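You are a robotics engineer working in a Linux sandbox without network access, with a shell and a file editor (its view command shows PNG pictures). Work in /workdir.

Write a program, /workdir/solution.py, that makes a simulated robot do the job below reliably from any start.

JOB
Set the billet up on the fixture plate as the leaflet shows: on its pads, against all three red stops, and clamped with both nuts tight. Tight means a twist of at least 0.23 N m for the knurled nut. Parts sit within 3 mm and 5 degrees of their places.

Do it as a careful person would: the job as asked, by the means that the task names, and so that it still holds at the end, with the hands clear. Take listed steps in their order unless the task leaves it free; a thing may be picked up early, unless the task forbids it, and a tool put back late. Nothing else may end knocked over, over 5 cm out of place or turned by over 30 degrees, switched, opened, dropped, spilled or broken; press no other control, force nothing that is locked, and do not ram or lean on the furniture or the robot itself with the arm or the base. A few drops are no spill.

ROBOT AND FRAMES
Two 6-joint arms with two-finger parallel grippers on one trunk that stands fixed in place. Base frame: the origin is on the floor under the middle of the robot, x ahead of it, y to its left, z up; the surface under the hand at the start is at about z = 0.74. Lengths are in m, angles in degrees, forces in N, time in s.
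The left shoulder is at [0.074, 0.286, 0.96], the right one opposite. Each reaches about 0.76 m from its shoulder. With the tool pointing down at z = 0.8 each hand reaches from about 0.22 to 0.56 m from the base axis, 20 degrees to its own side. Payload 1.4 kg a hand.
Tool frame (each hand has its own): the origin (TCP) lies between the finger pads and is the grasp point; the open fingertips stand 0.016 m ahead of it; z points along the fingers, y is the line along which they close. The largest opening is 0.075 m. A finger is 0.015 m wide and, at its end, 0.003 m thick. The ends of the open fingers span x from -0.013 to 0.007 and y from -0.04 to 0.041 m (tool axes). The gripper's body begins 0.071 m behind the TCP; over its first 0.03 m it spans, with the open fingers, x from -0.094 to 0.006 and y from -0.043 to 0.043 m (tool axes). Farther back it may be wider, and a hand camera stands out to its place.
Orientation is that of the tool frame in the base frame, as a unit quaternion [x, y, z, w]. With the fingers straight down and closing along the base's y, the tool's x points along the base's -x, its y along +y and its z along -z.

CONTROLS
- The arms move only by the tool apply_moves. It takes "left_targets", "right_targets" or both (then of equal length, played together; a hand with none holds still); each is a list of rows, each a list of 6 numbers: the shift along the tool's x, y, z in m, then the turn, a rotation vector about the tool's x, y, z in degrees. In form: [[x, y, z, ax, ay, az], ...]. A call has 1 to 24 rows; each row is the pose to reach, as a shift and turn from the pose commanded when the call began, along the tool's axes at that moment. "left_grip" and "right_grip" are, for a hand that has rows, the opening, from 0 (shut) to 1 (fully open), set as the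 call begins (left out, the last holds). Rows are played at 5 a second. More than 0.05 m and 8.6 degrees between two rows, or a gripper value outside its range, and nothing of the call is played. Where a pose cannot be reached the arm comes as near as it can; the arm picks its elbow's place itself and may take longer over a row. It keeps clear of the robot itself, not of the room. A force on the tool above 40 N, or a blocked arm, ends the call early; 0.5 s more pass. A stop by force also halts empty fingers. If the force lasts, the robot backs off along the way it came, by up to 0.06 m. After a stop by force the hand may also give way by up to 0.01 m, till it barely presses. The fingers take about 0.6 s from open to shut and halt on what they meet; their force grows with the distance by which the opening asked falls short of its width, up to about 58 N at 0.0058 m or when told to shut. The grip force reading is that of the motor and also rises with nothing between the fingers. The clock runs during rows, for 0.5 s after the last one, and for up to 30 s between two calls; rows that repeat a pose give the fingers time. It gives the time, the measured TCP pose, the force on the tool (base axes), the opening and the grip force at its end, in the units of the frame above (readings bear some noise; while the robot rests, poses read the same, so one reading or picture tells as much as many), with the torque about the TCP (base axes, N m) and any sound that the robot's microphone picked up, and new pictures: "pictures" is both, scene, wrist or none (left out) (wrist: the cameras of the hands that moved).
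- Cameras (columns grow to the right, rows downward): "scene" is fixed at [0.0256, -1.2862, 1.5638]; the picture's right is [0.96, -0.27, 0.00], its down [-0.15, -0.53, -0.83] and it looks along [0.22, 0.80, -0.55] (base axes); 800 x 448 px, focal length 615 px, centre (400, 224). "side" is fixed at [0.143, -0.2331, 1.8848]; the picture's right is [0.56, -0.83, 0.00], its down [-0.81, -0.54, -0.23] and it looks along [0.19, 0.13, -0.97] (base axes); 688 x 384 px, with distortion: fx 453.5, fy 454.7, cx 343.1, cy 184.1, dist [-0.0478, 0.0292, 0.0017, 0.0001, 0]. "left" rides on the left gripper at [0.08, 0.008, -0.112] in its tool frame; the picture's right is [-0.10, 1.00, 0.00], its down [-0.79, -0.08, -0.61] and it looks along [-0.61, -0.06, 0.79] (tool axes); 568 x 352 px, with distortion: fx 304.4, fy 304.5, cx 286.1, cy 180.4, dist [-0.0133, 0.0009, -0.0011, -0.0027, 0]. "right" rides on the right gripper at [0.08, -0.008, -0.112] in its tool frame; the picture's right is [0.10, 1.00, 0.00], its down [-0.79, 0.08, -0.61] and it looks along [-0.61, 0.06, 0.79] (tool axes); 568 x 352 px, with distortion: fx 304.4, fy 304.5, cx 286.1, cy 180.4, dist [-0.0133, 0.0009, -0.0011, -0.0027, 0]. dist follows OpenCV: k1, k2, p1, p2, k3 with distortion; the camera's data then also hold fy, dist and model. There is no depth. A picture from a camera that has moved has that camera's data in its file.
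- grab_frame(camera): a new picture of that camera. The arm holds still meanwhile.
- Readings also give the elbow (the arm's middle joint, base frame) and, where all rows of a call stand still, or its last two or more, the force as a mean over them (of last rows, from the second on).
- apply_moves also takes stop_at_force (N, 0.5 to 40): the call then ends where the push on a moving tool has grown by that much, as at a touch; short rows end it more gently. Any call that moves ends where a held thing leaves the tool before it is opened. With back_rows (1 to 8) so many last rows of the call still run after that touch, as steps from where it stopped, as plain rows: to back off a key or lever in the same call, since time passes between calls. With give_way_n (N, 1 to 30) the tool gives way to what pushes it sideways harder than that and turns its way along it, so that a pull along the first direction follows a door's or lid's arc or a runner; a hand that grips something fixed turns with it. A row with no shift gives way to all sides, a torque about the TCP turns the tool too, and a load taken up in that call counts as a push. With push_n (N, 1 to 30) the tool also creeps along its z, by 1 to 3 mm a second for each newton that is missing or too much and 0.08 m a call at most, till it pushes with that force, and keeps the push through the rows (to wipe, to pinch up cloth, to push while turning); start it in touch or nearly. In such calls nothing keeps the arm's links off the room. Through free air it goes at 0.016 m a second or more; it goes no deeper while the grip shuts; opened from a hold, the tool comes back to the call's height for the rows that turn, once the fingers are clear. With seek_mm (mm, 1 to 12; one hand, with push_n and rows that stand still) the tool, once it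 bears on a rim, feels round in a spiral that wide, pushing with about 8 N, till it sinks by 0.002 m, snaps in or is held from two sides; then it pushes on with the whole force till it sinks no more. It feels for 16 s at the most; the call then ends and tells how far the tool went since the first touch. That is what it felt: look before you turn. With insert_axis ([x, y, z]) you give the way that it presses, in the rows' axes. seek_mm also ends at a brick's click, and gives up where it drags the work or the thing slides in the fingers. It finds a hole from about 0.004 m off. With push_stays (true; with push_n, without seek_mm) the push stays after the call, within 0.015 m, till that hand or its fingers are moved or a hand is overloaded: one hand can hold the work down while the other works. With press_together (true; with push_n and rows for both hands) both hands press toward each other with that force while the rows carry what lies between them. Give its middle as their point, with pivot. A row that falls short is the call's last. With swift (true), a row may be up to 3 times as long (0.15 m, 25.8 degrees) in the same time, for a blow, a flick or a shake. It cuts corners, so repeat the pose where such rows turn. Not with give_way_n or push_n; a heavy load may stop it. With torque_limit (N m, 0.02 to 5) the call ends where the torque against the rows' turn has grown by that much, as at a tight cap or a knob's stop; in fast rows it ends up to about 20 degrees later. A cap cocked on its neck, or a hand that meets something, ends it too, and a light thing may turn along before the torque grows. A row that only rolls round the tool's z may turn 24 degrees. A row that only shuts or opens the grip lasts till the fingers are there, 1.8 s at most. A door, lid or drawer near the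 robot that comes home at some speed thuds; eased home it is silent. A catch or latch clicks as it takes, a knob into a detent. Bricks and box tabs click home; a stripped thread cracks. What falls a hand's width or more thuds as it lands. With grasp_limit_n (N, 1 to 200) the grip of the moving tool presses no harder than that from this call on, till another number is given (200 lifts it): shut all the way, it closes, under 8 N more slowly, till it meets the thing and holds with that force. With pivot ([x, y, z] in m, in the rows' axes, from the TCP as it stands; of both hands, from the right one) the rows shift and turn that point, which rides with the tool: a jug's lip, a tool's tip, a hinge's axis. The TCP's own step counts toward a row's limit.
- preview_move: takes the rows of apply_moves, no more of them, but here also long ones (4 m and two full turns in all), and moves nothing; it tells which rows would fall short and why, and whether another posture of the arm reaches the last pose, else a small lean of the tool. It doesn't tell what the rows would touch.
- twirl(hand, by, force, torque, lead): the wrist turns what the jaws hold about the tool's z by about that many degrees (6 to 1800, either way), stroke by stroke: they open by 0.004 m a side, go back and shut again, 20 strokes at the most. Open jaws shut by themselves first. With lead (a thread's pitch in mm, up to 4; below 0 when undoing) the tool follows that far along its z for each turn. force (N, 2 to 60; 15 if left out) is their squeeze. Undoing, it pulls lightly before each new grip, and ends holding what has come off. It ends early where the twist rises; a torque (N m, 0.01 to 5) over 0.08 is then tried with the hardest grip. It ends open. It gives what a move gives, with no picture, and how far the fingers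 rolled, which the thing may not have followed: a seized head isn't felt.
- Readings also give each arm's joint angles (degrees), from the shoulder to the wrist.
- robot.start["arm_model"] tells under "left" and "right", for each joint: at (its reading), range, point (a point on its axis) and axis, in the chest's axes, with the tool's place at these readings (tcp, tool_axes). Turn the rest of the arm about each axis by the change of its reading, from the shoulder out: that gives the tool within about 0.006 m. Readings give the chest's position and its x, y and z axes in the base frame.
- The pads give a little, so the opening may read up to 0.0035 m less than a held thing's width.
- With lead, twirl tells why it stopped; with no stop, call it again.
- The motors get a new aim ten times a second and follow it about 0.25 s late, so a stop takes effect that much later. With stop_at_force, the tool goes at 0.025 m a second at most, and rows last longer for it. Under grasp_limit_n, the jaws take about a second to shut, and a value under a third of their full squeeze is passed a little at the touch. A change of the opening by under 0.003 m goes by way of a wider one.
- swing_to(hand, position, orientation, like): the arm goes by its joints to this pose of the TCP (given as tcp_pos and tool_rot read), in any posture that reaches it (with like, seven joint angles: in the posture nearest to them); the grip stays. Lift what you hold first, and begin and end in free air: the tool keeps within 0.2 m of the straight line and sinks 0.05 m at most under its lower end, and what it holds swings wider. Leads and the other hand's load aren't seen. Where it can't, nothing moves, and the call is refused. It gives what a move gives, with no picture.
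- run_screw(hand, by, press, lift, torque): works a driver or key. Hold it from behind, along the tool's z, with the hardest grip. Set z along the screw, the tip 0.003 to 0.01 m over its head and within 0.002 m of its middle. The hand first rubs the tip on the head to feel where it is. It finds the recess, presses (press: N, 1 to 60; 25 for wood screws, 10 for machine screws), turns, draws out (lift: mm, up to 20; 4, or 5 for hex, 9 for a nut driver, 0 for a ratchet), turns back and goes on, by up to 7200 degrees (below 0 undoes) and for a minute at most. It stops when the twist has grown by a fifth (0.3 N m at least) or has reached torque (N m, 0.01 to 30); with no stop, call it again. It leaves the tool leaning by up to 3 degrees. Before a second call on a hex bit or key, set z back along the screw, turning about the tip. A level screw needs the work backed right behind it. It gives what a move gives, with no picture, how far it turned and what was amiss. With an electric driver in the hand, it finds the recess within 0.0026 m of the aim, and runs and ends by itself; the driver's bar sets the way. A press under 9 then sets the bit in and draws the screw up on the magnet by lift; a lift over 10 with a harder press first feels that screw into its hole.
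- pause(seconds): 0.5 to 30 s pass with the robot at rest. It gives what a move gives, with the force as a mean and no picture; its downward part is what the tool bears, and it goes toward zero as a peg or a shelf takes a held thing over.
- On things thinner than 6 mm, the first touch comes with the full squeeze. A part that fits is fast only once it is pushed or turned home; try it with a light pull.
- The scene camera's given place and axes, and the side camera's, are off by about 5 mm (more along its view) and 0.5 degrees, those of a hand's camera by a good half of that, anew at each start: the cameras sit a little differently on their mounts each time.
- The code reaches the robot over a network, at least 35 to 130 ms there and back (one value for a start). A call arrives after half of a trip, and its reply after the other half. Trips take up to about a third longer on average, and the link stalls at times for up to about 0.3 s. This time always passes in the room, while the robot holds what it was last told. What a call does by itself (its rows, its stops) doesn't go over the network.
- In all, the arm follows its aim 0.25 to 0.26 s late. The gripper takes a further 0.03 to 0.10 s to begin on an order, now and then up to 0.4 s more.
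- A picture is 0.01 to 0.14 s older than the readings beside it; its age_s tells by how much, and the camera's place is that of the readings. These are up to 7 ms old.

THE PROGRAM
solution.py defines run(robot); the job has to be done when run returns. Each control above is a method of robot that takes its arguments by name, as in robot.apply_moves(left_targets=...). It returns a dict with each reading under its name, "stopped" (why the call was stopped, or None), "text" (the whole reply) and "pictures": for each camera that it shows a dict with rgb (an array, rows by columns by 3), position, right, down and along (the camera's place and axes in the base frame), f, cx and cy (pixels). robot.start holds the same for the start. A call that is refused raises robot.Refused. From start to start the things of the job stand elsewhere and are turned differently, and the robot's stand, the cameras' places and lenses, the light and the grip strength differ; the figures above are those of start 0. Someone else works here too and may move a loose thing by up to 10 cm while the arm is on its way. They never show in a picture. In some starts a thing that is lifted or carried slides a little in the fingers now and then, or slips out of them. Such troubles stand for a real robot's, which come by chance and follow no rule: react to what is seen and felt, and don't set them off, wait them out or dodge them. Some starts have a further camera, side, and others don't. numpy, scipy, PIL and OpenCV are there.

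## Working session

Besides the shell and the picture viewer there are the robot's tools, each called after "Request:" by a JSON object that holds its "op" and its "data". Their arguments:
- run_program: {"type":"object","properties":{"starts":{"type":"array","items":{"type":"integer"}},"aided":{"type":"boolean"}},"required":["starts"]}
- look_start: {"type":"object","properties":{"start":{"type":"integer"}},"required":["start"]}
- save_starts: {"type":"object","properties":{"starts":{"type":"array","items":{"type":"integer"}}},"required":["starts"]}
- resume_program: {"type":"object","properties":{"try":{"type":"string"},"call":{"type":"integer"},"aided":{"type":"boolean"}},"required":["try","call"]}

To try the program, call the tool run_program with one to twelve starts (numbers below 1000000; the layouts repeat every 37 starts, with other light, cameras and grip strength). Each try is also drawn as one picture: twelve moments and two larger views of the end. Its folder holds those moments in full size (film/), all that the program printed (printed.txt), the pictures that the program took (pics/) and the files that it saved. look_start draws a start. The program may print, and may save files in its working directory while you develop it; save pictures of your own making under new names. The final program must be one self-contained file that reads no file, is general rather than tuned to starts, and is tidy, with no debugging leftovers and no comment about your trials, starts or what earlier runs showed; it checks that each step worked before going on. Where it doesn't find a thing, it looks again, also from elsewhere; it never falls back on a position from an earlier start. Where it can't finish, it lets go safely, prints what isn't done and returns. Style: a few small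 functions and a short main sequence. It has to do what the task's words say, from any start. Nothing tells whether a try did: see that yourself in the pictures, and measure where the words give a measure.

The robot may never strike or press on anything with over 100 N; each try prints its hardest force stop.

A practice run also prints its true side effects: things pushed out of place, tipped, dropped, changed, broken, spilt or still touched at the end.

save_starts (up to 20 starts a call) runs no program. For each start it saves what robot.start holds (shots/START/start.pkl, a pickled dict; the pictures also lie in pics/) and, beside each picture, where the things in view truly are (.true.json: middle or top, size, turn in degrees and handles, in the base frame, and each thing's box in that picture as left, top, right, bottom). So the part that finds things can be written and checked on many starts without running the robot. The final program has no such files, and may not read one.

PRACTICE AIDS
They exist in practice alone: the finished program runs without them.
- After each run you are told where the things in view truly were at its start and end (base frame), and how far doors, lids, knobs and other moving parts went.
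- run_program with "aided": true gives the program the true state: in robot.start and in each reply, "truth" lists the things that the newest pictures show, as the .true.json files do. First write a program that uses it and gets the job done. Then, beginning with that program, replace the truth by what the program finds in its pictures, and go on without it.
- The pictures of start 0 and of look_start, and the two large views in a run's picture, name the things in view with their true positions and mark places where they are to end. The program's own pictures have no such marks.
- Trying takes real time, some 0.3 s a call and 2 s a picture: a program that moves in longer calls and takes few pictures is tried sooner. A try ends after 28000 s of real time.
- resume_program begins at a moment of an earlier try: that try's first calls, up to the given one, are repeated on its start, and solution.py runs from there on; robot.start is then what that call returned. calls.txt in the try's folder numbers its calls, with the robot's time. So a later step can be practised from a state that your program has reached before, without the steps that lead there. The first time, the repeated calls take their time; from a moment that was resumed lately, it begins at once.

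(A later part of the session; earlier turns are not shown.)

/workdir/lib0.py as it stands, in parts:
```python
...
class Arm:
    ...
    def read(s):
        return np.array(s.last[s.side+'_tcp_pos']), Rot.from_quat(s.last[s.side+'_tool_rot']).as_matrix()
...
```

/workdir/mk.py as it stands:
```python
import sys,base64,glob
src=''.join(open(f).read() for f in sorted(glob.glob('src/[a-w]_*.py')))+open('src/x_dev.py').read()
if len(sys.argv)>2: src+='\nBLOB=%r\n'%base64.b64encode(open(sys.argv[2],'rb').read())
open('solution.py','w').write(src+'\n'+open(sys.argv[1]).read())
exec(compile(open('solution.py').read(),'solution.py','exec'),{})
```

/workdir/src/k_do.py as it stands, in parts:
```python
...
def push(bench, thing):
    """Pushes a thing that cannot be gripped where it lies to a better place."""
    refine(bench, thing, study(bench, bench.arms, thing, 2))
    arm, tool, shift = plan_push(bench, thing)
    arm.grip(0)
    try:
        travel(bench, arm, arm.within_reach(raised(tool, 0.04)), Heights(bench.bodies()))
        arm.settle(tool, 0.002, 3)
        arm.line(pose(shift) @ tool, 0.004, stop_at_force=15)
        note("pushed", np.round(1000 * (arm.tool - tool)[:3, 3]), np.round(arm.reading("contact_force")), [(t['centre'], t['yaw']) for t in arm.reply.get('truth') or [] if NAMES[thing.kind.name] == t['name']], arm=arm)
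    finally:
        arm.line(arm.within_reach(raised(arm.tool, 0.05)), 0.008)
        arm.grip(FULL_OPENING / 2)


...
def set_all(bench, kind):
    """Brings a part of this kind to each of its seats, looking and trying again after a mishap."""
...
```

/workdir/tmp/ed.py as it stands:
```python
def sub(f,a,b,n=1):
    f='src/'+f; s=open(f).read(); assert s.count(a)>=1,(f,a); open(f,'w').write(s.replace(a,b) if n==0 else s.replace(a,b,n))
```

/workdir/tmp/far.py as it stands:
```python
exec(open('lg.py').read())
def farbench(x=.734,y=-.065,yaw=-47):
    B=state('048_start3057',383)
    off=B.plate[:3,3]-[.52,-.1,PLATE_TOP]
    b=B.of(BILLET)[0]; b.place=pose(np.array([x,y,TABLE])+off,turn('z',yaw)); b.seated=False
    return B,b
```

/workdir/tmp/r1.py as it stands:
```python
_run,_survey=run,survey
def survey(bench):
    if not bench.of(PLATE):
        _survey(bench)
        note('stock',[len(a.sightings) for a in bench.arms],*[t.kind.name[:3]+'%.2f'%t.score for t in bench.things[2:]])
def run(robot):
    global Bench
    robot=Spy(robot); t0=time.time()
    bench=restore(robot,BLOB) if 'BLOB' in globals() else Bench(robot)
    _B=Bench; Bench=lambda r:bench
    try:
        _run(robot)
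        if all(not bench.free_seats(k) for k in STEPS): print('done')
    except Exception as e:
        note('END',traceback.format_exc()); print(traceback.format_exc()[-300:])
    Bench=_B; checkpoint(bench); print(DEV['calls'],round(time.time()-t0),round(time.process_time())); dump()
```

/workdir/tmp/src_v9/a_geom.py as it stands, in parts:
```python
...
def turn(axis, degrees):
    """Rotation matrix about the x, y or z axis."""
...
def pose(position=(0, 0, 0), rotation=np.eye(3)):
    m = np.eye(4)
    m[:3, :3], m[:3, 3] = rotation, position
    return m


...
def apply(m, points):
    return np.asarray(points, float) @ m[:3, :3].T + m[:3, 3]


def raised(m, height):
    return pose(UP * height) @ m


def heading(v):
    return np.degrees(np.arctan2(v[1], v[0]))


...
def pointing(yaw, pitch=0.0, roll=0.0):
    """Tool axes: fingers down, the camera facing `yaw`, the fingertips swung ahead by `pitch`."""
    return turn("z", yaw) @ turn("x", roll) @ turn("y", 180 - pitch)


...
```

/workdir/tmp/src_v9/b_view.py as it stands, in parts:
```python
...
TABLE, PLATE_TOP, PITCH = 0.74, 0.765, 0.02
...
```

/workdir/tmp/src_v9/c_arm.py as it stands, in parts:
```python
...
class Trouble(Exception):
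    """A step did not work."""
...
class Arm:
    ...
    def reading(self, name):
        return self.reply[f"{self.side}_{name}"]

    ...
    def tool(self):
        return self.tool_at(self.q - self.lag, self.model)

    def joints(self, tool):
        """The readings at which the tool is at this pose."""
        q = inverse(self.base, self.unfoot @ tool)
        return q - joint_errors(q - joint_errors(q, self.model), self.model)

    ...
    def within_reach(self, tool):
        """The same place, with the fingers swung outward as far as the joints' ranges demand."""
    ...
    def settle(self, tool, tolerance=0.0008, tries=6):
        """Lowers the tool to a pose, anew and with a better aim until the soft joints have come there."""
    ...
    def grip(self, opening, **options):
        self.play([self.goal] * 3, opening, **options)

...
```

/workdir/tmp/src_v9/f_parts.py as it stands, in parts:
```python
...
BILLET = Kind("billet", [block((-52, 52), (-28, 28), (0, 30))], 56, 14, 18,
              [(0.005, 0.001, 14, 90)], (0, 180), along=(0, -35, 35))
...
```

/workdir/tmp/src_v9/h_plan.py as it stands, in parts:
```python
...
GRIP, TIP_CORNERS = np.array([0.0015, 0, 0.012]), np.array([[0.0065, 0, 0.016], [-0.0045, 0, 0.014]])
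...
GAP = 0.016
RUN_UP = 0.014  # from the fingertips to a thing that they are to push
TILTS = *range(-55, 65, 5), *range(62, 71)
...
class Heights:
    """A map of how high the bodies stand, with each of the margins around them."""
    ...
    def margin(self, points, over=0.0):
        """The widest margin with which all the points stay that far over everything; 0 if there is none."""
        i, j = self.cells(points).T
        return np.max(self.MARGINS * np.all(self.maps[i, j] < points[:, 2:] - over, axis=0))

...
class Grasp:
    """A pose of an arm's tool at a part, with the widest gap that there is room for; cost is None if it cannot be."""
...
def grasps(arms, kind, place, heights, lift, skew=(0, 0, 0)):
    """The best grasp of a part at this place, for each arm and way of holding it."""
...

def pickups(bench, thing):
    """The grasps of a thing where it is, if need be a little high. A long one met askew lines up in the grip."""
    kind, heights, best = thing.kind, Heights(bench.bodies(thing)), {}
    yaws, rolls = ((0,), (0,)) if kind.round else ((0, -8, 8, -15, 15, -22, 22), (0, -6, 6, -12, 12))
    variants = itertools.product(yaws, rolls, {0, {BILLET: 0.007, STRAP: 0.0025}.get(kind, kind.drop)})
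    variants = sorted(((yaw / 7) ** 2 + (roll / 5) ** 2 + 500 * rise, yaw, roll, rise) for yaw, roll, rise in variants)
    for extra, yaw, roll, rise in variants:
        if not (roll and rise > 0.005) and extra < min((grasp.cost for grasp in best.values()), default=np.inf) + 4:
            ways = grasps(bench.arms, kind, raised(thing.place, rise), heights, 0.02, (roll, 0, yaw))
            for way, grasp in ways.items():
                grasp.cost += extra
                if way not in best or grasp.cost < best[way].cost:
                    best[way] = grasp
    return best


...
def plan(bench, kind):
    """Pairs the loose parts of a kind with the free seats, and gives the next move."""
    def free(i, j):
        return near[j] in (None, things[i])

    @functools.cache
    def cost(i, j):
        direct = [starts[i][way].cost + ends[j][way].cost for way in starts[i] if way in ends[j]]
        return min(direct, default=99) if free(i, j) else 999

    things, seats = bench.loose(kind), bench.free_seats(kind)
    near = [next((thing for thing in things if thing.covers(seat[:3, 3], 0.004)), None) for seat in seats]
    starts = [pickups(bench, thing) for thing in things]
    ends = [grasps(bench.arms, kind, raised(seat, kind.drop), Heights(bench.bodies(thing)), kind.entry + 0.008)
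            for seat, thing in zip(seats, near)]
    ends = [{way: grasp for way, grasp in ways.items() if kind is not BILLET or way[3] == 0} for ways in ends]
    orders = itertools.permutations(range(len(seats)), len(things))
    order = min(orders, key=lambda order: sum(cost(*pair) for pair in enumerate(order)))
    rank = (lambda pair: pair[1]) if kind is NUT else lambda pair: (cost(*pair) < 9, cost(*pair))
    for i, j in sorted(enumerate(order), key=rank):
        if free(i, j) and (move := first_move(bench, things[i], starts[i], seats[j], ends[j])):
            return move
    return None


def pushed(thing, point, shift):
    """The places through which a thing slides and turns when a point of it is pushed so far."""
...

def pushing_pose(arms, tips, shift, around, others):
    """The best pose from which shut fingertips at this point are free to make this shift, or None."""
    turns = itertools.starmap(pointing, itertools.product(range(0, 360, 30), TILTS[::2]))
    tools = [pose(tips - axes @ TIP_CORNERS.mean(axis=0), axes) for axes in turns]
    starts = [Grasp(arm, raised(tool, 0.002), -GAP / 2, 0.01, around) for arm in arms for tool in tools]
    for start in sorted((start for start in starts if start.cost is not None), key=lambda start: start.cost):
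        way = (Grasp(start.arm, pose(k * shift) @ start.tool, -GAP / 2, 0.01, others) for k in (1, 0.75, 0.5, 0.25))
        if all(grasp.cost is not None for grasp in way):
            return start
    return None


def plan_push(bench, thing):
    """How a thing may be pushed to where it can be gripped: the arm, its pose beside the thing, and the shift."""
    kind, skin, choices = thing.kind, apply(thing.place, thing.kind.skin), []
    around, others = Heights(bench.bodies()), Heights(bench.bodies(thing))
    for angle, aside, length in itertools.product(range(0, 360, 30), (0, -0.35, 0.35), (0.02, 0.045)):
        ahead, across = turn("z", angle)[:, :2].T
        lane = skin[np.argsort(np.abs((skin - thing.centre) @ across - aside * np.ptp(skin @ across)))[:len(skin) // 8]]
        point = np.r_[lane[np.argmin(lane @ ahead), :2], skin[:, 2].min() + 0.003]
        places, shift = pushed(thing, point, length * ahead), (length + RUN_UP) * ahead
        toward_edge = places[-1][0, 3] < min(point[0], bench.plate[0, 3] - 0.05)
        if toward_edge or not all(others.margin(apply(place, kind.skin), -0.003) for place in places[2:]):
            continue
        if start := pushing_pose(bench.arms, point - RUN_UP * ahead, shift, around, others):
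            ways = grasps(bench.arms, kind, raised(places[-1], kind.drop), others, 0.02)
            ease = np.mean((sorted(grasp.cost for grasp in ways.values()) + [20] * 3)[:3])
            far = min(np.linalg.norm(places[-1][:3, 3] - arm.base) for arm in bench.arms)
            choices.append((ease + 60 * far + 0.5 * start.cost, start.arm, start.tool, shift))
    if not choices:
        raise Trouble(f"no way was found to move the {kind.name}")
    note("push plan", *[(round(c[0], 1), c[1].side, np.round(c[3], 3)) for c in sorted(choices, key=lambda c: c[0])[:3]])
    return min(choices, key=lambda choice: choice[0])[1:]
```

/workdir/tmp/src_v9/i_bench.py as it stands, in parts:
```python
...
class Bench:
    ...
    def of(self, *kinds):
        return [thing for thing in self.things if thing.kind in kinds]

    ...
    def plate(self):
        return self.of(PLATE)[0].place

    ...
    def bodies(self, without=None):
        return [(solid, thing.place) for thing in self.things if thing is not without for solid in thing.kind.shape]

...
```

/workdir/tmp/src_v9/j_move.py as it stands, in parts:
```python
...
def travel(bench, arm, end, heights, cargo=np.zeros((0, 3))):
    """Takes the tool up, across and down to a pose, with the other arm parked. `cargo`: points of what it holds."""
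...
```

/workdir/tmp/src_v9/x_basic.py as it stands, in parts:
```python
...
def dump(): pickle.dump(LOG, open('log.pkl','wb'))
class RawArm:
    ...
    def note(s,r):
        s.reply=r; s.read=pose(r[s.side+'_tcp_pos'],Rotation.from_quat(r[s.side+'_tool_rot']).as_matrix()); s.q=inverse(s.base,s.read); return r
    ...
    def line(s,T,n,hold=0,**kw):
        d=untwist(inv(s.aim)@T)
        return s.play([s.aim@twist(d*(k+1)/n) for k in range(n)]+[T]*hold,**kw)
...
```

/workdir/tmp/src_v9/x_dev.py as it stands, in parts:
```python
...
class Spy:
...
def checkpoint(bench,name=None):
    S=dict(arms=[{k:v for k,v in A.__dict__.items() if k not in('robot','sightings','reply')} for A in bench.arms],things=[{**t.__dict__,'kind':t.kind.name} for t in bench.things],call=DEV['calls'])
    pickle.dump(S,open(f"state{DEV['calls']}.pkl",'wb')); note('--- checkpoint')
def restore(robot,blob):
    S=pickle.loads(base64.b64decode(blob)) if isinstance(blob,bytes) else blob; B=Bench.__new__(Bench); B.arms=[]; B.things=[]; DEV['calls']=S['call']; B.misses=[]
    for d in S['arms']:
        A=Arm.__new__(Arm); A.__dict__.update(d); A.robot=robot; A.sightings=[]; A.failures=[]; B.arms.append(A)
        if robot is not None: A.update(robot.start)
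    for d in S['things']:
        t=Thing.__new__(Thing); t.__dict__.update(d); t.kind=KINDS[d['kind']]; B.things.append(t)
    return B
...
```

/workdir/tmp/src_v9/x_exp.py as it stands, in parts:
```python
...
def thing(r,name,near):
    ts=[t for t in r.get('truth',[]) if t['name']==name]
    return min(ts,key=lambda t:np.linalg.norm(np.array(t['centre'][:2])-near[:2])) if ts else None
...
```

```bash
cd /workdir && cat > tmp/y.py <<'E'
exec(open('tmp/ed.py').read())
f='h_plan.py'
sub(f,'''    turns = itertools.starmap(pointing, itertools.product(range(0, 360, 30), TILTS[::2]))
    tools = [pose(tips - axes @ TIP_CORNERS.mean(axis=0), axes) for axes in turns]
''','''    angles = itertools.product(range(0, 360, 15), TILTS[::2], (0, -45, 45, -90, 90))  # rolled, the camera clears the table
    turns = (pointing(yaw, pitch) @ turn("z", roll) for yaw, pitch, roll in angles if pitch > 40 or not roll and yaw % 30 == 0)
    tools = [pose(tips - axes @ TIP_CORNERS.mean(axis=0), axes) for axes in turns]
''')
sub(f,"skin[:, 2].min() + 0.003]","skin[:, 2].min() + (0.018 if kind is BILLET else 0.003)]")
E
python - < tmp/y.py
cat > tmp/x.py <<'E'
exec(open('tmp/far.py').read())
_pushed=pushed; 
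for x,y,yaw in ((.734,-.065,-47),(.69,-.12,-53),(.71,-.1,-53)):
    B,b=farbench(x,y,yaw)
    for k in range(5):
        P=pickups(B,b); print(np.round(b.centre*1000),round(heading(b.place[:,0])),min([g.cost for g in P.values()],default=None))
        if P: break
        t0=time.time()
        try: arm,tool,shift=plan_push(B,b)
        except Trouble as e: print(e); break
        print('  ',round(time.time()-t0),arm.side,np.round(arm.joints(tool)),np.round(tool[:3,3]*1000),np.round(shift*1000),round(np.degrees(np.arccos(-tool[2,2]))))
        a=shift/np.linalg.norm(shift); b.place=pushed(b,apply(tool,TIP_CORNERS.mean(axis=0))+RUN_UP*a,shift-RUN_UP*a)[-1]
E
time python - < tmp/x.py
```

```text
[732. -68. 755.] -47 None
push plan (67.5, 'right', array([0.02, 0.03, 0.  ])) (67.6, 'right', array([ 0.02, -0.03,  0.  ])) (67.6, 'right', array([0.03, 0.02, 0.  ]))
   14 right [ 21.  69.  57.   8.  -8. -53.] [675. -82. 771.] [17. 29.  0.] 45
[740. -61. 755.] -62 None
push plan (68.3, 'right', array([0.  , 0.03, 0.  ])) (68.5, 'right', array([0.03, 0.  , 0.  ])) (68.5, 'right', array([0.03, 0.02, 0.  ]))
   13 right [12. 75. 49. 10.  7. 98.] [ 729. -135.  771.] [ 0. 34.  0.] 45
[740. -41. 755.] -62 None
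push plan (68.8, 'right', array([0.  , 0.03, 0.  ])) (68.9, 'left', array([-0.  , -0.06,  0.  ])) (69.2, 'left', array([-0.  , -0.03,  0.  ]))
   12 right [14. 77. 45. 12.  9. 99.] [ 729. -115.  771.] [ 0. 34.  0.] 45
[740. -21. 755.] -62 None
push plan (69.0, 'left', array([-0.  , -0.03,  0.  ])) (69.1, 'left', array([ 0.02, -0.03,  0.  ])) (69.1, 'left', array([-0.  , -0.06,  0.  ]))
   43 left [-22.  80.  47.  -2.   7.  95.] [730.  57. 769.] [ -0. -34.   0.] 55
[740. -41. 755.] -63 None
push plan (68.8, 'right', array([0.  , 0.03, 0.  ])) (69.1, 'left', array([-0.  , -0.06,  0.  ])) (69.2, 'left', array([-0.  , -0.03,  0.  ]))
   16 right [14. 77. 46. 12.  9. 99.] [ 728. -115.  771.] [ 0. 34.  0.] 45
[ 688. -123.  755.] -53 None
push plan (63.6, 'right', array([ 0.03, -0.05,  0.  ])) (63.7, 'right', array([ 0.02, -0.03,  0.  ])) (63.7, 'right', array([0.03, 0.02, 0.  ]))
   22 right [26. 72. 49. 21. 26. 75.] [662. -51. 771.] [ 30. -51.   0.] 45
[ 695. -162.  755.] -68 None
push plan (63.1, 'right', array([0.02, 0.03, 0.  ])) (63.8, 'right', array([0.03, 0.  , 0.  ])) (64.0, 'right', array([0.03, 0.02, 0.  ]))
   12 right [ 11.  66.  54.  25. -13. -17.] [ 647. -168.  773.] [17. 29.  0.] 35
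[ 701. -154.  755.] -84 None
push plan (63.9, 'right', array([-0.03,  0.05,  0.  ])) (64.3, 'right', array([0.  , 0.03, 0.  ])) (64.3, 'right', array([-0.02,  0.03,  0.  ]))
   13 right [  1.  77.  45.  12. -12.  78.] [ 731. -219.  771.] [-29.  51.   0.] 45
[ 676. -117.  755.] -81 32.71173137166843
[ 708. -103.  755.] -53 None
push plan (65.1, 'right', array([ 0.03, -0.05,  0.  ])) (65.2, 'right', array([ 0.02, -0.03,  0.  ])) (65.2, 'right', array([0.02, 0.03, 0.  ]))
   20 right [ 29.  77.  45.  12.   8. -81.] [682. -34. 771.] [ 30. -51.   0.] 45
[ 715. -142.  755.] -68 None
push plan (64.7, 'right', array([-0.  , -0.06,  0.  ])) (64.8, 'right', array([0.03, 0.02, 0.  ])) (64.9, 'right', array([ 0.03, -0.05,  0.  ]))
   19 right [ 25.  79.  41.  14.   5. -84.] [708. -73. 771.] [ -0. -59.   0.] 45
[ 713. -187.  755.] -70 None
push plan (64.4, 'right', array([0.03, 0.02, 0.  ])) (64.6, 'right', array([0.03, 0.  , 0.  ])) (64.7, 'right', array([0.03, 0.  , 0.  ]))
   10 right [ 5. 64. 65.  5.  2.  2.] [ 683. -253.  771.] [29. 17.  0.] 45
[ 718. -177.  755.] -58 None
push plan (64.7, 'right', array([-0.  , -0.03,  0.  ])) (64.8, 'right', array([0.  , 0.03, 0.  ])) (64.9, 'right', array([0.02, 0.03, 0.  ]))
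   17 right [ 22.  73.  53.   7.   3. -86.] [ 704. -106.  771.] [ -0. -34.   0.] 45
[ 719. -197.  755.] -57 None
push plan (64.6, 'right', array([-0.02,  0.03,  0.  ])) (64.6, 'right', array([ 0.02, -0.03,  0.  ])) (64.6, 'right', array([0.03, 0.02, 0.  ]))
   12 right [ -5.  74.  51.  10. -15.  74.] [ 721. -271.  771.] [-17.  29.   0.] 45
real	4m6.747s
user	3m37.287s
sys	0m0.284s
```

```bash
cd /workdir && grep -l "def drag" tmp/src_v*/*.py; grep -A32 "def drag" tmp/src_v4/k_do.py | cut -c1-220; grep -i "drag" runs/*/notes.txt | cut -c1-260 | head -20; grep -i "pushed" runs/*/notes.txt | cut -c1-220 | head
```

```text
tmp/src_v3/h_plan.py
tmp/src_v3/k_do.py
tmp/src_v4/h_plan.py
tmp/src_v4/k_do.py
def drag(bench, thing):
    """Drags a thing that cannot be gripped where it lies to a better place."""
    refine(bench, thing, study(bench, bench.arms, thing, 2))
    arm, tool, shift = plan_drag(bench, thing)
    arm.grip(0)
    travel(bench, arm, arm.within_reach(raised(tool, 0.03)), Heights(bench.bodies()))
    arm.settle(raised(tool, 0.005), 0.002, 3)
    press = 0.007 + 0.035 * np.sum((tool[:2, 3] - arm.base[:2]) ** 2)  # the farther out, the softer the arm
    for k in (0, 0.5, 1, 1 + TRAIL / np.linalg.norm(shift)):
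        arm.line(pose(k * shift - UP * press) @ tool, 0.004)
        note("drag", k, np.round(1000 * (arm.tool - tool)[:3, 3]), np.round(arm.reading("contact_force")), [(t['centre'], t['yaw']) for t in arm.reply.get('truth') or [] if NAMES[thing.kind.name] == t['name']], arm=arm)
    thing.place = pose((arm.tool - tool)[:3, 3] * [1, 1, 0]) @ thing.place
    arm.line(raised(arm.tool, 0.04), 0.008)
    arm.grip(FULL_OPENING / 2)


def confirm(bench, thing):
    """Looks from two sides whether a part is in its seat."""
    views = study(bench, [arm for arm in bench.arms if not arm.parked] or bench.arms, thing, 2)
    for view in views:
        view.pose = inv(on_plate(bench, view)) @ view.pose
    if refine(bench, thing, views, 0.008 if thing.kind is NUT else 0.003) < 0.45:
        raise Trouble(f"the {thing.kind.name} is not seen in its place")
    seat = bench.seat_of(thing)
    note("confirm", seat is not None, *[np.round(untwist(inv(thing.kind.like(s, thing.place)) @ thing.place) * [1e3, 1e3, 1e3, 1, 1, 1], 1) for s in bench.free_seats(thing.kind) if np.linalg.norm((s - thing.place)[:3, 3]
    if seat is not None:
        thing.place, thing.seated = seat, True


def set_all(bench, kind):
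    """Brings a part of this kind to each of its seats, looking and trying again after a mishap."""
    mishaps, lost = 0, None
    for _ in range(8 + 5 * len(kind.seats)):
runs/027_start28/notes.txt:175 drag plan (26.6, 'left', array([-0.09,  0.  ,  0.  ])) (26.8, 'left', array([-0.085,  0.031,  0.   ])) (27.7, 'left', array([-0.069,  0.058,  0.   ]))
runs/027_start28/notes.txt:180 drag 0 [  7.  -2. -10.] [ 1. -1.  3.] [([0.526, 0.267, 0.748], -92.0), ([0.52, -0.09, 0.765], 43.0), ([0.505, 0.177, 0.753], 37.0)]
runs/027_start28/notes.txt:181 drag 0.3 [-12.  -1. -11.] [ 3. -0.  4.] [([0.509, 0.268, 0.748], -92.0), ([0.52, -0.09, 0.765], 43.0), ([0.505, 0.177, 0.753], 37.0)]
runs/027_start28/notes.txt:182 drag 0.6 [-38.   1. -11.] [ 6. -1.  3.] [([0.483, 0.27, 0.748], -92.0), ([0.52, -0.09, 0.765], 43.0), ([0.505, 0.177, 0.753], 37.0)]
runs/027_start28/notes.txt:183 drag 0.9 [-63.   1. -11.] [3. 0. 4.] [([0.457, 0.271, 0.748], -92.0), ([0.52, -0.09, 0.765], 43.0), ([0.505, 0.177, 0.753], 37.0)]
runs/027_start28/notes.txt:184 drag 1.2 [-89.   1. -11.] [2. 0. 6.] [([0.432, 0.271, 0.748], -92.0), ([0.52, -0.09, 0.765], 43.0), ([0.505, 0.177, 0.753], 37.0)]
runs/027_start28/notes.txt:219 drag plan (20.2, 'left', array([-0.09,  0.  ,  0.  ])) (20.4, 'left', array([-0.085, -0.031,  0.   ])) (20.6, 'left', array([-0.085,  0.031,  0.   ]))
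runs/027_start28/notes.txt:224 drag 0 [ 1. -0. -1.] [-0. -0. 12.] [([0.397, 0.338, 0.748], -3.0), ([0.52, -0.09, 0.765], 43.0), ([0.505, 0.177, 0.753], 37.0)]
runs/027_start28/notes.txt:225 drag 0.3 [-13.  -0.  -2.] [ 2.  1. 13.] [([0.39, 0.338, 0.748], -177.0), ([0.52, -0.09, 0.765], 43.0), ([0.505, 0.177, 0.753], 37.0)]
runs/027_start28/notes.txt:226 drag 0.6 [-46.  -2. -16.] [3. 0. 4.] [([0.383, 0.338, 0.748], 180.0), ([0.52, -0.09, 0.765], 43.0), ([0.505, 0.177, 0.753], 37.0)]
runs/027_start28/notes.txt:227 drag 0.9 [-51.  -1. -16.] [ 4. -1.  4.] [([0.383, 0.338, 0.748], 180.0), ([0.52, -0.09, 0.765], 43.0), ([0.505, 0.177, 0.753], 37.0)]
runs/027_start28/notes.txt:228 drag 1.2 [-109.   -3.  -22.] [ 2. -0. -2.] [([0.383, 0.338, 0.748], 180.0), ([0.52, -0.09, 0.765], 43.0), ([0.505, 0.177, 0.753], 37.0)]
runs/027_start28/notes.txt:242 drag plan (19.7, 'left', array([-0.09,  0.  ,  0.  ])) (19.9, 'left', array([-0.085, -0.031,  0.   ])) (20.1, 'left', array([-0.085,  0.031,  0.   ]))
runs/027_start28/notes.txt:247 drag 0 [ 2. -0. -1.] [-1. -0. 12.] [([0.385, 0.338, 0.748], 180.0), ([0.52, -0.09, 0.765], 43.0), ([0.505, 0.177, 0.753], 37.0)]
runs/027_start28/notes.txt:248 drag 0.3 [-14.  -0.  -2.] [ 0.  1. 12.] [([0.377, 0.338, 0.748], 179.0), ([0.52, -0.09, 0.765], 43.0), ([0.505, 0.177, 0.753], 37.0)]
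runs/027_start28/notes.txt:249 drag 0.6 [-52.  -2. -19.] [ 0. -1.  0.] [([0.368, 0.338, 0.748], 0.0), ([0.52, -0.09, 0.765], 43.0), ([0.505, 0.177, 0.753], 37.0)]
runs/027_start28/notes.txt:250 drag 0.9 [-81.  -2. -22.] [ 0. -0. -0.] [([0.368, 0.338, 0.748], 0.0), ([0.52, -0.09, 0.765], 43.0), ([0.505, 0.177, 0.753], 37.0)]
runs/027_start28/notes.txt:251 drag 1.2 [-108.   -2.  -22.] [ 2. -1. -0.] [([0.368, 0.338, 0.748], 0.0), ([0.52, -0.09, 0.765], 43.0), ([0.505, 0.177, 0.753], 37.0)]
runs/027_start28/notes.txt:266 drag plan (19.0, 'left', array([-0.09,  0.  ,  0.  ])) (19.3, 'left', array([-0.085, -0.031,  0.   ])) (19.4, 'left', array([-0.085,  0.031,  0.   ]))
runs/027_start28/notes.txt:271 drag 0 [ 3. -1. -2.] [-0.  0. 12.] [([0.369, 0.338, 0.748], 49.0), ([0.52, -0.09, 0.765], 43.0), ([0.505, 0.177, 0.753], 37.0)]
runs/035_start49/notes.txt:937 pushed [ 3. 33.  1.] [-5. -4.  0.] [([0.46, -0.04, 0.774], 26.0), ([0.54, 0.065, 0.748], -28.0), ([0.46, 0.02, 0.774], 90.0)]
```

```bash
cd /workdir && cat > tmp/y.py <<'E'
exec(open('tmp/ed.py').read())
f='h_plan.py'
sub(f,'''def pickups(bench, thing):
    """The grasps of a thing where it is, if need be a little high. A long one met askew lines up in the grip."""
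    kind, heights, best = thing.kind, Heights(bench.bodies(thing)), {}
''','''def pickups(arms, kind, place, heights):
    """The grasps that pick a part up here, if need be a little high. A long one met askew lines up in the grip."""
    best = {}
''')
sub(f,'''            ways = grasps(bench.arms, kind, raised(thing.place, rise), heights, 0.02, (roll, 0, yaw))
            for way, grasp in ways.items():
''','''            for way, grasp in grasps(arms, kind, raised(place, rise), heights, 0.02, (roll, 0, yaw)).items():
''')
sub(f,"starts = [pickups(bench, thing) for thing in things]","starts = [pickups(bench.arms, kind, thing.place, Heights(bench.bodies(thing))) for thing in things]")
s=open('src/'+f).read(); i=s.index('def pushing_pose')
open('src/'+f,'w').write(s[:i]+'''def pushing_pose(arms, tips, shift, around, others):
    """The best pose from which shut fingertips at this point are free to make this shift, or None."""
    turns = [pointing(yaw, pitch) for yaw in range(0, 360, 30) for pitch in TILTS[::2]]
    turns += [pointing(yaw, pitch) @ turn("z", roll)  # far out, only a camera rolled aside clears the table
              for yaw in range(-60, 61, 15) for pitch in range(35, 70, 5) for roll in (-75, 75)]
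    tools = [pose(tips - axes @ TIP_CORNERS.mean(axis=0), axes) for axes in turns]
    starts = [Grasp(arm, raised(tool, 0.002), -GAP / 2, 0.01, around) for arm in arms for tool in tools]
    for start in sorted((start for start in starts if start.cost is not None), key=lambda start: start.cost):
        way = (Grasp(start.arm, pose(k * shift) @ start.tool, -GAP / 2, 0.01, others) for k in (1, 0.75, 0.5, 0.25))
        if all(grasp.cost is not None for grasp in way):
            return start
    return None


def plan_push(bench, thing):
    """How a thing may be pushed to where it can be gripped: the arm, its first pose, and the shift.

    The billet is drawn along by its top: the fingertips' pose then lies inside it, so that they press on it.
    """
    kind, skin, choices = thing.kind, apply(thing.place, thing.kind.skin), []
    others = Heights(bench.bodies(thing))
    around, lengths = (others, (0.03, 0.06)) if kind is BILLET else (Heights(bench.bodies()), (0.02, 0.045))
    for angle, aside, length in itertools.product(range(0, 360, 30), (0, -0.35, 0.35), lengths):
        ahead, across = turn("z", angle)[:, :2].T
        lane = skin[np.argsort(np.abs((skin - thing.centre) @ across - aside * np.ptp(skin @ across)))[:len(skin) // 8]]
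        x, y, _ = lane.mean(axis=0) if kind is BILLET else lane[np.argmin(lane @ ahead)]
        point, shift = np.array([x, y, skin[:, 2].min() + 0.003]), (length + RUN_UP) * ahead
        tips, places = point - RUN_UP * ahead * (kind is not BILLET), pushed(thing, point, length * ahead)
        toward_edge = places[-1][0, 3] < min(point[0], bench.plate[0, 3] - 0.05)
        if toward_edge or not all(others.margin(apply(place, kind.skin), -0.003) for place in places[2:]):
            continue
        if start := pushing_pose(bench.arms, tips, shift, around, others):
            costs = sorted(grasp.cost for grasp in pickups(bench.arms, kind, places[-1], others).values())
            far = min(np.linalg.norm(places[-1][:3, 3] - arm.base) for arm in bench.arms)
            choices.append((np.mean((costs + [40] * 3)[:3]) + 100 * far + 0.3 * start.cost, start.arm, start.tool, shift))
    if not choices:
        raise Trouble(f"no way was found to move the {kind.name}")
    note("push plan", *[(round(c[0], 1), c[1].side, np.round(c[3], 3)) for c in sorted(choices, key=lambda c: c[0])[:3]])
    return min(choices, key=lambda choice: choice[0])[1:]
''')
f='k_do.py'
sub(f,'''        travel(bench, arm, arm.within_reach(raised(tool, 0.04)), Heights(bench.bodies()))
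        arm.settle(tool, 0.002, 3)
        arm.line(pose(shift) @ tool, 0.004, stop_at_force=15)
''','''        start = raised(tool, BILLET.height + 0.002) if thing.kind is BILLET else tool
        travel(bench, arm, arm.within_reach(raised(start, 0.04)), Heights(bench.bodies()))
        arm.settle(start, 0.002, 3)
        arm.line(tool, 0.004)
        note("pressed", np.round(1000 * (arm.tool - tool)[:3, 3]), np.round(arm.reading("contact_force")), arm=arm)
        arm.line(pose(shift) @ tool, 0.004, stop_at_force=20)
''')
E
python - < tmp/y.py
cat > tmp/x.py <<'E'
exec(open('tmp/far.py').read())
for x,y,yaw in ((.734,-.065,-47),(.69,-.12,-53),(.71,.01,78),(.7,-.02,-10),(.76,-.03,80)):
    B,b=farbench(x,y,yaw)
    for k in range(4):
        P=pickups(B.arms,BILLET,b.place,Heights(B.bodies(b))); print(np.round(b.centre*1000),round(heading(b.place[:,0])),min([g.cost for g in P.values()],default=None))
        if P: break
        t0=time.time()
        try: arm,tool,shift=plan_push(B,b)
        except Trouble as e: print(e); break
        print('  ',round(time.time()-t0),arm.side,np.round(arm.joints(tool)),np.round(tool[:3,3]*1000),np.round(shift*1000),round(np.degrees(np.arccos(-tool[2,2]))))
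        a=shift/np.linalg.norm(shift); b.place=pushed(b,apply(tool,TIP_CORNERS.mean(axis=0)),shift-RUN_UP*a)[-1]
E
time python - < tmp/x.py
```

```text
[732. -68. 755.] -47 None
push plan (99.5, 'right', array([-0.04,  0.06,  0.  ])) (114.6, 'right', array([-0.04,  0.06,  0.  ])) (114.7, 'right', array([-0.02, -0.04,  0.  ]))
   31 right [ 17.  81.  42.   9. -23. -95.] [724. -77. 755.] [-37.  64.   0.] 50
[702. -16. 755.] -47 14.8484426604639
[ 688. -123.  755.] -53 None
push plan (72.6, 'right', array([-0.04, -0.06,  0.  ])) (75.3, 'right', array([-0.  , -0.07,  0.  ])) (77.7, 'right', array([-0.06, -0.04,  0.  ]))
   86 right [ 13.  73.  49.  23. -11.  60.] [654. -94. 757.] [-37. -64.   0.] 35
[ 674. -144.  755.] -6 3.6362033327526766
[708.   7. 755.] 78 None
push plan (84.8, 'left', array([-0.07,  0.  ,  0.  ])) (85.9, 'left', array([-0.06,  0.04,  0.  ])) (88.9, 'left', array([-0.06, -0.04,  0.  ]))
   50 left [-23.  79.  47.   4.   5.  79.] [707.  52. 755.] [-74.   0.   0.] 50
[680.  13. 755.] 125 6.752409995637507
[698. -23. 755.] -10 None
push plan (80.3, 'right', array([-0.04,  0.02,  0.  ])) (81.0, 'left', array([-0.02,  0.04,  0.  ])) (81.8, 'left', array([0.  , 0.07, 0.  ]))
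   43 right [  20.   82.   34.   25.  -29. -107.] [691. -31. 756.] [-38.  22.   0.] 45
[672.  -8. 755.] -10 5.139535911999574
[758. -33. 755.] 80 None
push plan (119.9, 'right', array([ 0.02, -0.04,  0.  ])) (120.2, 'right', array([-0.04,  0.06,  0.  ])) (120.5, 'right', array([-0.02,  0.04,  0.  ]))
   8 right [ 21.  81.  43.   5.  -9. -82.] [723. -72. 755.] [ 22. -38.   0.] 50
[760. -53. 755.] 100 None
push plan (118.5, 'right', array([-0.  , -0.07,  0.  ])) (119.6, 'right', array([-0.  , -0.04,  0.  ])) (119.7, 'right', array([-0.04,  0.06,  0.  ]))
   11 right [21. 84. 36. 10. 14. 88.] [723. -51. 755.] [ -0. -74.   0.] 50
[754. -94. 755.] 145 None
push plan (115.6, 'right', array([-0.04,  0.06,  0.  ])) (116.1, 'right', array([-0.04,  0.02,  0.  ])) (116.6, 'right', array([-0.02,  0.04,  0.  ]))
   19 right [ 16.  76.  48.  13. -22. -98.] [ 709. -101.  756.] [-37.  64.   0.] 45
[718. -62. 755.] 112 None
push plan (97.3, 'right', array([-0.04,  0.06,  0.  ])) (100.9, 'right', array([-0.04, -0.06,  0.  ])) (107.9, 'right', array([-0.04,  0.06,  0.  ]))
   44 right [16. 76. 46. 17. -1. 75.] [686. -74. 757.] [-37.  64.   0.] 40
real	5m13.017s
user	5m12.685s
sys	0m0.248s
```

```bash
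cd /workdir; python mk.py tmp/r1.py
```

```text
(no output)
```

Request:
{"op": "run_program", "data": {"starts": [4019], "aided": true}}

```text
start 4019: the program ran to its end; ended at 2269 s after 953 calls; force stops 0; side effects: none; picture: runs/050_start4019/film.png
truly, at the start (base frame, m): rest pad middle [0.43, 0.289, 0.753], turned 137.0 degrees; rest pad middle [0.399, 0.236, 0.753], turned -58.0 degrees; rest pad middle [0.381, 0.184, 0.753], turned 17.0 degrees; stop pin middle [0.401, 0.119, 0.762], turned 83.0 degrees; stop pin middle [0.425, -0.161, 0.762], turned 2.0 degrees; stop pin middle [0.502, 0.08, 0.762], turned -156.0 degrees; heel pillar middle [0.762, 0.086, 0.769], turned 72.0 degrees; heel pillar middle [0.387, -0.104, 0.769], turned -116.0 degrees; flat billet middle [0.651, -0.076, 0.755], turned -53.0 degrees; strap clamp middle [0.521, -0.439, 0.746], turned 145.0 degrees; clamp washer middle [0.664, -0.236, 0.76], turned -109.0 degrees; strap clamp middle [0.416, -0.381, 0.746], turned 115.0 degrees; clamp washer middle [0.645, -0.289, 0.76], turned -109.0 degrees; knurled nut middle [0.53, -0.281, 0.75], turned 162.0 degrees; knurled nut middle [0.515, -0.358, 0.75], turned -31.0 degrees; locator rack middle [0.54, 0.19, 0.75], turned -90.0 degrees
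truly, at the end (base frame, m): rest pad middle [0.5, -0.06, 0.764], turned 2.0 degrees; stop pin middle [0.52, -0.039, 0.774], turned 130.0 degrees; heel pillar middle [0.52, 0.02, 0.779], turned 40.0 degrees; heel pillar middle [0.52, -0.22, 0.78], turned 170.0 degrees; flat billet middle [0.524, -0.099, 0.793], turned 90.0 degrees; strap clamp middle [0.52, -0.185, 0.814], turned -89.0 degrees; clamp washer middle [0.519, -0.18, 0.822], turned -109.0 degrees; strap clamp middle [0.521, -0.015, 0.814], turned 90.0 degrees; clamp washer middle [0.521, -0.02, 0.822], turned -79.0 degrees; knurled nut middle [0.52, -0.18, 0.835], turned -73.0 degrees; knurled nut middle [0.52, -0.02, 0.835], turned -26.0 degrees; locator rack middle [0.54, 0.19, 0.75], turned -90.0 degrees
The billet is set up and clamped.
done
953 1536 267
```

```bash
cd /workdir; awk '$1>=385 && $1<=600' runs/050_start4019/notes.txt | grep -v checkpoint | cut -c1-200 | head -60
```

```text
386 gripped 0.0554 [ 1.1 -0.1  0.6]
394 plan billet right (25, 0, 0, False) 1.2 3.7 direct
404 approach [(1.5, array([ 6.6,  4.8, -0.1]))]
404 refine [2.29 1.18 2.11] [ 0.1  0.1 -0. ]
408 refine [2.29 1.19 2.1  1.59] [-0.  -0.   0.3]
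409 gripped 0.0557 [0.1 0.5 0.8]
414 line up [0. 0. 0.] [1.63 1.36 0.21 0.21 0.18] [-1.8  0.1 -1.1]
419 billet low [-4.8 -6.7  2.2] [ 1.  0. -5.]
420 billet [1.4 3.3 2.3] [-8. -5. -1.]
421 billet [1.4 3.3 1.8] [-9. -4.  2.]
422 billet [0.3 3.8 0.1] [3. 0. 1.]
423 billet [0.7 1.5 0. ] [2. 1. 0.]
430 refine [1.68 1.56] [-0.4  0.1  0.1]
430 confirm True [ 0.1  0.4  0.1  0.   0.  -0.4]
430 plan heel pillar left (68, 0, 8, False) 11.9 20.9 direct
437 approach []
437 refine [1.   1.56] [-0.1 -0.4  0. ]
441 refine [1.   1.55 1.72] [-0.1  0.3  0. ]
442 gripped 0.0187 [ 0.2 -0.6 -0.9]
447 line up [ 0.6 -0.4 -1.2] [1.05 1.06 0.67 0.46 0.4 ] [ 0.1 -0.1  0. ]
454 insert 0 0 [0 0] [ 4.1 -3.3  9.5] [-6.  4.  6.]
456 line up [ 0.8  0.1 -0.8] [1.27 0.86 0.72 0.34 0.32] [-0.9  0.  -0.4]
458 insert 0 0 [0 0] [ 2.9 -1.8  1.3] [-0. -1.  0.]
467 refine [1.3  0.69] [-0.3  0.1  0.3]
467 confirm True [-0.3  0.1  0.3  0.   0.   0. ]
467 plan heel pillar right (0, 0, 0, False) 0.1 0.5 direct
476 approach [(1.45, array([ 0.6, -0.2,  0.3])), (1.31, array([ 0.6, -0.2,  0.3]))]
476 refine [1.49 1.14] [-0.   0.   0.3]
479 refine [1.46 1.14 1.  ] [-0.1  0.2  0.3]
485 gripped 0.019 [-1.1  0.4 -0.6]
490 line up [0.7 0.6 0.1] [1.24 1.27 0.88 0.48 0.43] [-0.3  0.  -0.2]
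492 insert 0 0 [0 0] [-0.   0.  -0.3] [2. 0. 2.]
501 refine [1.32 0.97] [-0.3  0.  -0.1]
501 confirm True [-0.3  0.  -0.1  0.   0.   0. ]
501 plan strap right (5, 0, -3, False) 0.2 1.2 direct
510 approach [(1.65, array([-0.2, -0. , -0.1]))]
510 refine [1.68 1.97 1.8 ] [-0. -0. -0.]
514 refine [1.66 1.97 1.79 1.6 ] [0.2 0.1 0.5]
516 gripped 0.0254 [-1.   0.5 -0.1]
521 line up [0.6 0.  0.3] [1.45 1.39 1.17 0.87 0.53] [-0.2  0.1 -0.1]
526 insert 0 0 [0 0] [1.  0.1 1.7] [ 0.  0. -1.]
533 refine [1.64 1.73] [0.8 0.6 0. ]
533 confirm True [ 0.6 -0.8  0.   0.   0.   0.5]
533 plan strap right (-30, 0, -3, False) 1.9 7.7 direct
540 approach [(1.58, array([-0. , -0.2,  0.2]))]
540 refine [1.84 1.95 1.59] [-0.1  0.   0.1]
544 refine [1.84 1.94 1.6  1.59] [-0.1  0.2  0.1]
546 gripped 0.0257 [-0.3 -0.1  1.2]
551 line up [ 1.2 -0.3  0.5] [1.85] [-0.6  0.1 -0.4]
558 insert 0 0 [0 0] [0.7 0.7 0.1] [ 4.  1. -1.]
565 refine [1.58 1.68] [ 0.5 -0.4  0. ]
565 confirm True [0.4 0.5 0.  0.  0.  0. ]
565 plan washer right (25, 0, 0, False) 1.4 2.7 direct
573 approach [(1.77, array([ 1.4, -0.2, -0.8])), (0.8, array([  2.6,   0.6, -11.4]))]
573 refine [2.33 1.48] [ 0.1  0.  -0.4]
576 refine [2.33 1.44 1.77] [-0.  0.  1.]
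580 gripped 0.0218 [-0.8  0.2 -0.7]
585 line up [ 0.1 -0.8  0.3] [1.26 0.87 0.55 0.31 0.2 ] [-1.2  0.3 -0.8]
590 insert 0 0 [0 0] [2.  0.7 3.9] [ 0. -0.  1.]
597 refine [1.78 2.46] [ 0.5 -0.4 -0.3]
```

```bash
cd /workdir && cat tmp/r4.py; ls runs/050_start4019/state*.pkl | sed 's/.*state//; s/.pkl//' | sort -n | awk '$1>340 && $1<440' | tr '\n' ' '; grep -n "plan billet" runs/050_start4019/notes.txt | cut -c1-200
```

```text
def run(robot):
    robot=Spy(robot); t0=time.time(); bench=restore(robot,BLOB)
    try:
        for kind in ONLY: set_all(bench,kind)
        print('done')
    except Exception as e:
        note('END',traceback.format_exc()); print(traceback.format_exc()[-300:])
    print([(t['centre'],t['yaw'],t['tilt']) for t in DEV['last'].get('truth') or [] if t['name']==NAMES[ONLY[-1].name]])
    checkpoint(bench); print(DEV['calls'],round(time.time()-t0),round(time.process_time())); dump()
363 369 394 425 430 93:369 plan billet left (45, 0, -35, True) 16.1 28.2 [[0.39, 0.13, 0.74], [0.0, 0.0, 1.0]]
99:394 plan billet right (25, 0, 0, False) 1.2 3.7 direct
```

```bash
cd /workdir && cat > tmp/r6.py <<'E'
def run(robot):
    robot=Spy(robot); t0=time.time(); bench=restore(robot,BLOB)
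    for A in bench.arms: A.aim,A.astray,A.parked,A.bias=A.read,True,False,np.zeros(6)
    t=bench.of(BILLET)[0]; t.place=pose([.732,-.068,TABLE],turn('z',-47))
    try:
        set_all(bench,BILLET)
        print('done')
    except Exception as e:
        note('END',traceback.format_exc()); print(traceback.format_exc()[-300:])
    checkpoint(bench); print(DEV['calls'],round(time.time()-t0),round(time.process_time())); dump()
E
python mk.py tmp/r6.py runs/050_start4019/state369.pkl
```

```text
(no output)
```

Request:
{"op": "resume_program", "data": {"try": "049_start4019", "call": 412, "aided": true}}

```text
start 4019: the program ran to its end; ended at 2626 s after 793 calls; force stops 0; side effects: none; picture: runs/051_start4019/film.png
truly, at the start (base frame, m): rest pad middle [0.43, 0.289, 0.753], turned 137.0 degrees; rest pad middle [0.399, 0.236, 0.753], turned -58.0 degrees; rest pad middle [0.381, 0.184, 0.753], turned 17.0 degrees; stop pin middle [0.401, 0.119, 0.762], turned 83.0 degrees; stop pin middle [0.425, -0.161, 0.762], turned 2.0 degrees; stop pin middle [0.502, 0.08, 0.762], turned -156.0 degrees; heel pillar middle [0.762, 0.086, 0.769], turned 72.0 degrees; heel pillar middle [0.387, -0.104, 0.769], turned -116.0 degrees; flat billet middle [0.651, -0.076, 0.755], turned -53.0 degrees; strap clamp middle [0.521, -0.439, 0.746], turned 145.0 degrees; clamp washer middle [0.664, -0.236, 0.76], turned -109.0 degrees; strap clamp middle [0.416, -0.381, 0.746], turned 115.0 degrees; clamp washer middle [0.645, -0.289, 0.76], turned -109.0 degrees; knurled nut middle [0.53, -0.281, 0.75], turned 162.0 degrees; knurled nut middle [0.515, -0.358, 0.75], turned -31.0 degrees; locator rack middle [0.54, 0.19, 0.75], turned -90.0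 degrees
truly, at the end (base frame, m): rest pad middle [0.52, -0.14, 0.765], turned 91.0 degrees; rest pad middle [0.54, -0.06, 0.765], turned -88.0 degrees; rest pad middle [0.5, -0.06, 0.765], turned 2.0 degrees; stop pin middle [0.56, -0.14, 0.774], turned 2.0 degrees; stop pin middle [0.56, -0.08, 0.774], turned -171.0 degrees; heel pillar middle [0.762, 0.086, 0.769], turned 72.0 degrees; heel pillar middle [0.387, -0.104, 0.769], turned -116.0 degrees; flat billet middle [0.741, -0.058, 0.755], turned -47.0 degrees; strap clamp middle [0.521, -0.439, 0.746], turned 145.0 degrees; clamp washer middle [0.664, -0.236, 0.76], turned -109.0 degrees; strap clamp middle [0.416, -0.381, 0.746], turned 115.0 degrees; clamp washer middle [0.645, -0.289, 0.76], turned -109.0 degrees; knurled nut middle [0.53, -0.281, 0.75], turned 162.0 degrees; knurled nut middle [0.515, -0.358, 0.75], turned -31.0 degrees; washer stand middle [0.655, -0.262, 0.751], turned -109.0 degrees; leaflet middle [0.92, -0.108, 0.873], turned -96.0 degrees
Traceback (most recent call last):
  File "solution.py", line 1751, in run
    set_all(bench,BILLET)
    ~~~~~~~^^^^^^^^^^^^^^
  File "solution.py", line 1620, in set_all
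    raise Trouble(f"a {kind.name} is not in its place")
<run_path>.Trouble: a billet is not in its place

1162 1284 364
```

```bash
cd /workdir; grep -v checkpoint runs/051_start4019/notes.txt | cut -c1-220 | head -50
```

```text
369 TROUBLE the billet could not be gripped
381 search 3 [(0.65, array([ 0.732, -0.07 ,  0.755]), 1.0)]
394 search 7 [(0.66, array([ 0.731, -0.07 ,  0.755]), 1.0)]
456 search all [(0.66, array([ 0.731, -0.07 ,  0.755]), 1.0)]
460 refine [1.01 1.15] [-0.7 -0.6  0. ]
460 push plan (98.9, 'right', array([-0.037,  0.064,  0.   ])) (113.0, 'right', array([-0.037, -0.064,  0.   ])) (114.3, 'right', array([-0.037,  0.064,  0.   ]))
467 pressed [13.  4. 26.] [-4. -1.  2.]
468 pushed [-18.  62.  25.] [4. 2. 2.] [([0.735, -0.064, 0.755], -46.0)]
470 TROUBLE the billet could not be gripped
480 search 3 [(0.66, array([ 0.732, -0.068,  0.755]), 1.0)]
492 search 7 [(0.66, array([ 0.732, -0.068,  0.755]), 1.0)]
554 search all [(0.66, array([ 0.732, -0.068,  0.755]), 1.0)]
560 refine [1.03 1.  ] [ 1.2  0.2 -0.3]
560 push plan (114.8, 'right', array([-0.037,  0.064,  0.   ])) (115.7, 'right', array([-0.022,  0.038,  0.   ])) (115.9, 'right', array([-0.   , -0.074,  0.   ]))
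567 pressed [11.  3. 27.] [0. 0. 3.]
568 pushed [-30.  63.  10.] [-2. -2.  1.] [([0.737, -0.062, 0.755], -47.0)]
570 TROUBLE the billet could not be gripped
580 search 3 [(0.76, array([ 0.519, -0.11 ,  0.794]), 1.0)]
592 search 7 [(0.76, array([ 0.519, -0.11 ,  0.794]), 1.0)]
654 search all [(0.76, array([ 0.519, -0.11 ,  0.794]), 1.0)]
654 plan billet right (25, 0, 0, False) 1.9 4.4 direct
662 approach []
662 refine [0.07 0.28 0.35] [0.2 4.6 0.1]
662 refine [0.14 0.21 0.46] [2.2 5.8 0.1]
662 TROUBLE the billet is no longer where it was
673 search 3 [(0.42, array([ 0.467, -0.033,  0.78 ]), 1.0)]
687 search 7 [(0.42, array([ 0.467, -0.033,  0.78 ]), 1.0)]
749 search all [(0.55, array([ 0.735, -0.066,  0.755]), 1.0)]
755 refine [1.02 0.93] [-0.2 -0.6 -0.2]
755 push plan (115.3, 'right', array([-0.037,  0.064,  0.   ])) (116.0, 'right', array([-0.   , -0.074,  0.   ])) (116.1, 'right', array([-0.022,  0.038,  0.   ]))
763 pressed [ 9.  4. 27.] [-2. -1.  2.]
764 pushed [-27.  61.  14.] [-1. -2.  0.] [([0.738, -0.058, 0.755], -48.0)]
766 TROUBLE the billet could not be gripped
776 search 3 [(0.58, array([ 0.736, -0.062,  0.755]), 1.0)]
788 search 7 [(0.6, array([ 0.735, -0.063,  0.755]), 1.0)]
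850 search all [(0.6, array([ 0.735, -0.063,  0.755]), 1.0)]
854 refine [0.97 1.12] [-0.  -0.8  0.1]
854 push plan (95.6, 'right', array([-0.037,  0.064,  0.   ])) (114.8, 'right', array([-0.038, -0.022,  0.   ])) (115.3, 'right', array([-0.022, -0.038,  0.   ]))
858 pressed [11.  3. 26.] [-1. -0.  2.]
859 pushed [-31.  64.   9.] [ 6.  2. -2.] [([0.737, -0.057, 0.755], -48.0)]
861 TROUBLE the billet could not be gripped
871 search 3 [(0.55, array([ 0.735, -0.061,  0.755]), 1.0)]
883 search 7 [(0.58, array([ 0.734, -0.061,  0.755]), 1.0)]
945 search all [(0.58, array([ 0.734, -0.061,  0.755]), 1.0)]
951 refine [1.01 0.98] [ 1.7  0.4 -0.3]
951 push plan (115.8, 'right', array([-0.037,  0.064,  0.   ])) (116.3, 'right', array([-0.   , -0.074,  0.   ])) (116.3, 'right', array([-0.022,  0.038,  0.   ]))
958 pressed [12.  4. 27.] [2. 1. 4.]
959 pushed [-27.  63.  12.] [1. 0. 1.] [([0.739, -0.054, 0.755], -49.0)]
961 TROUBLE the billet could not be gripped
971 search 3 [(0.63, array([ 0.737, -0.059,  0.755]), 1.0)]
```

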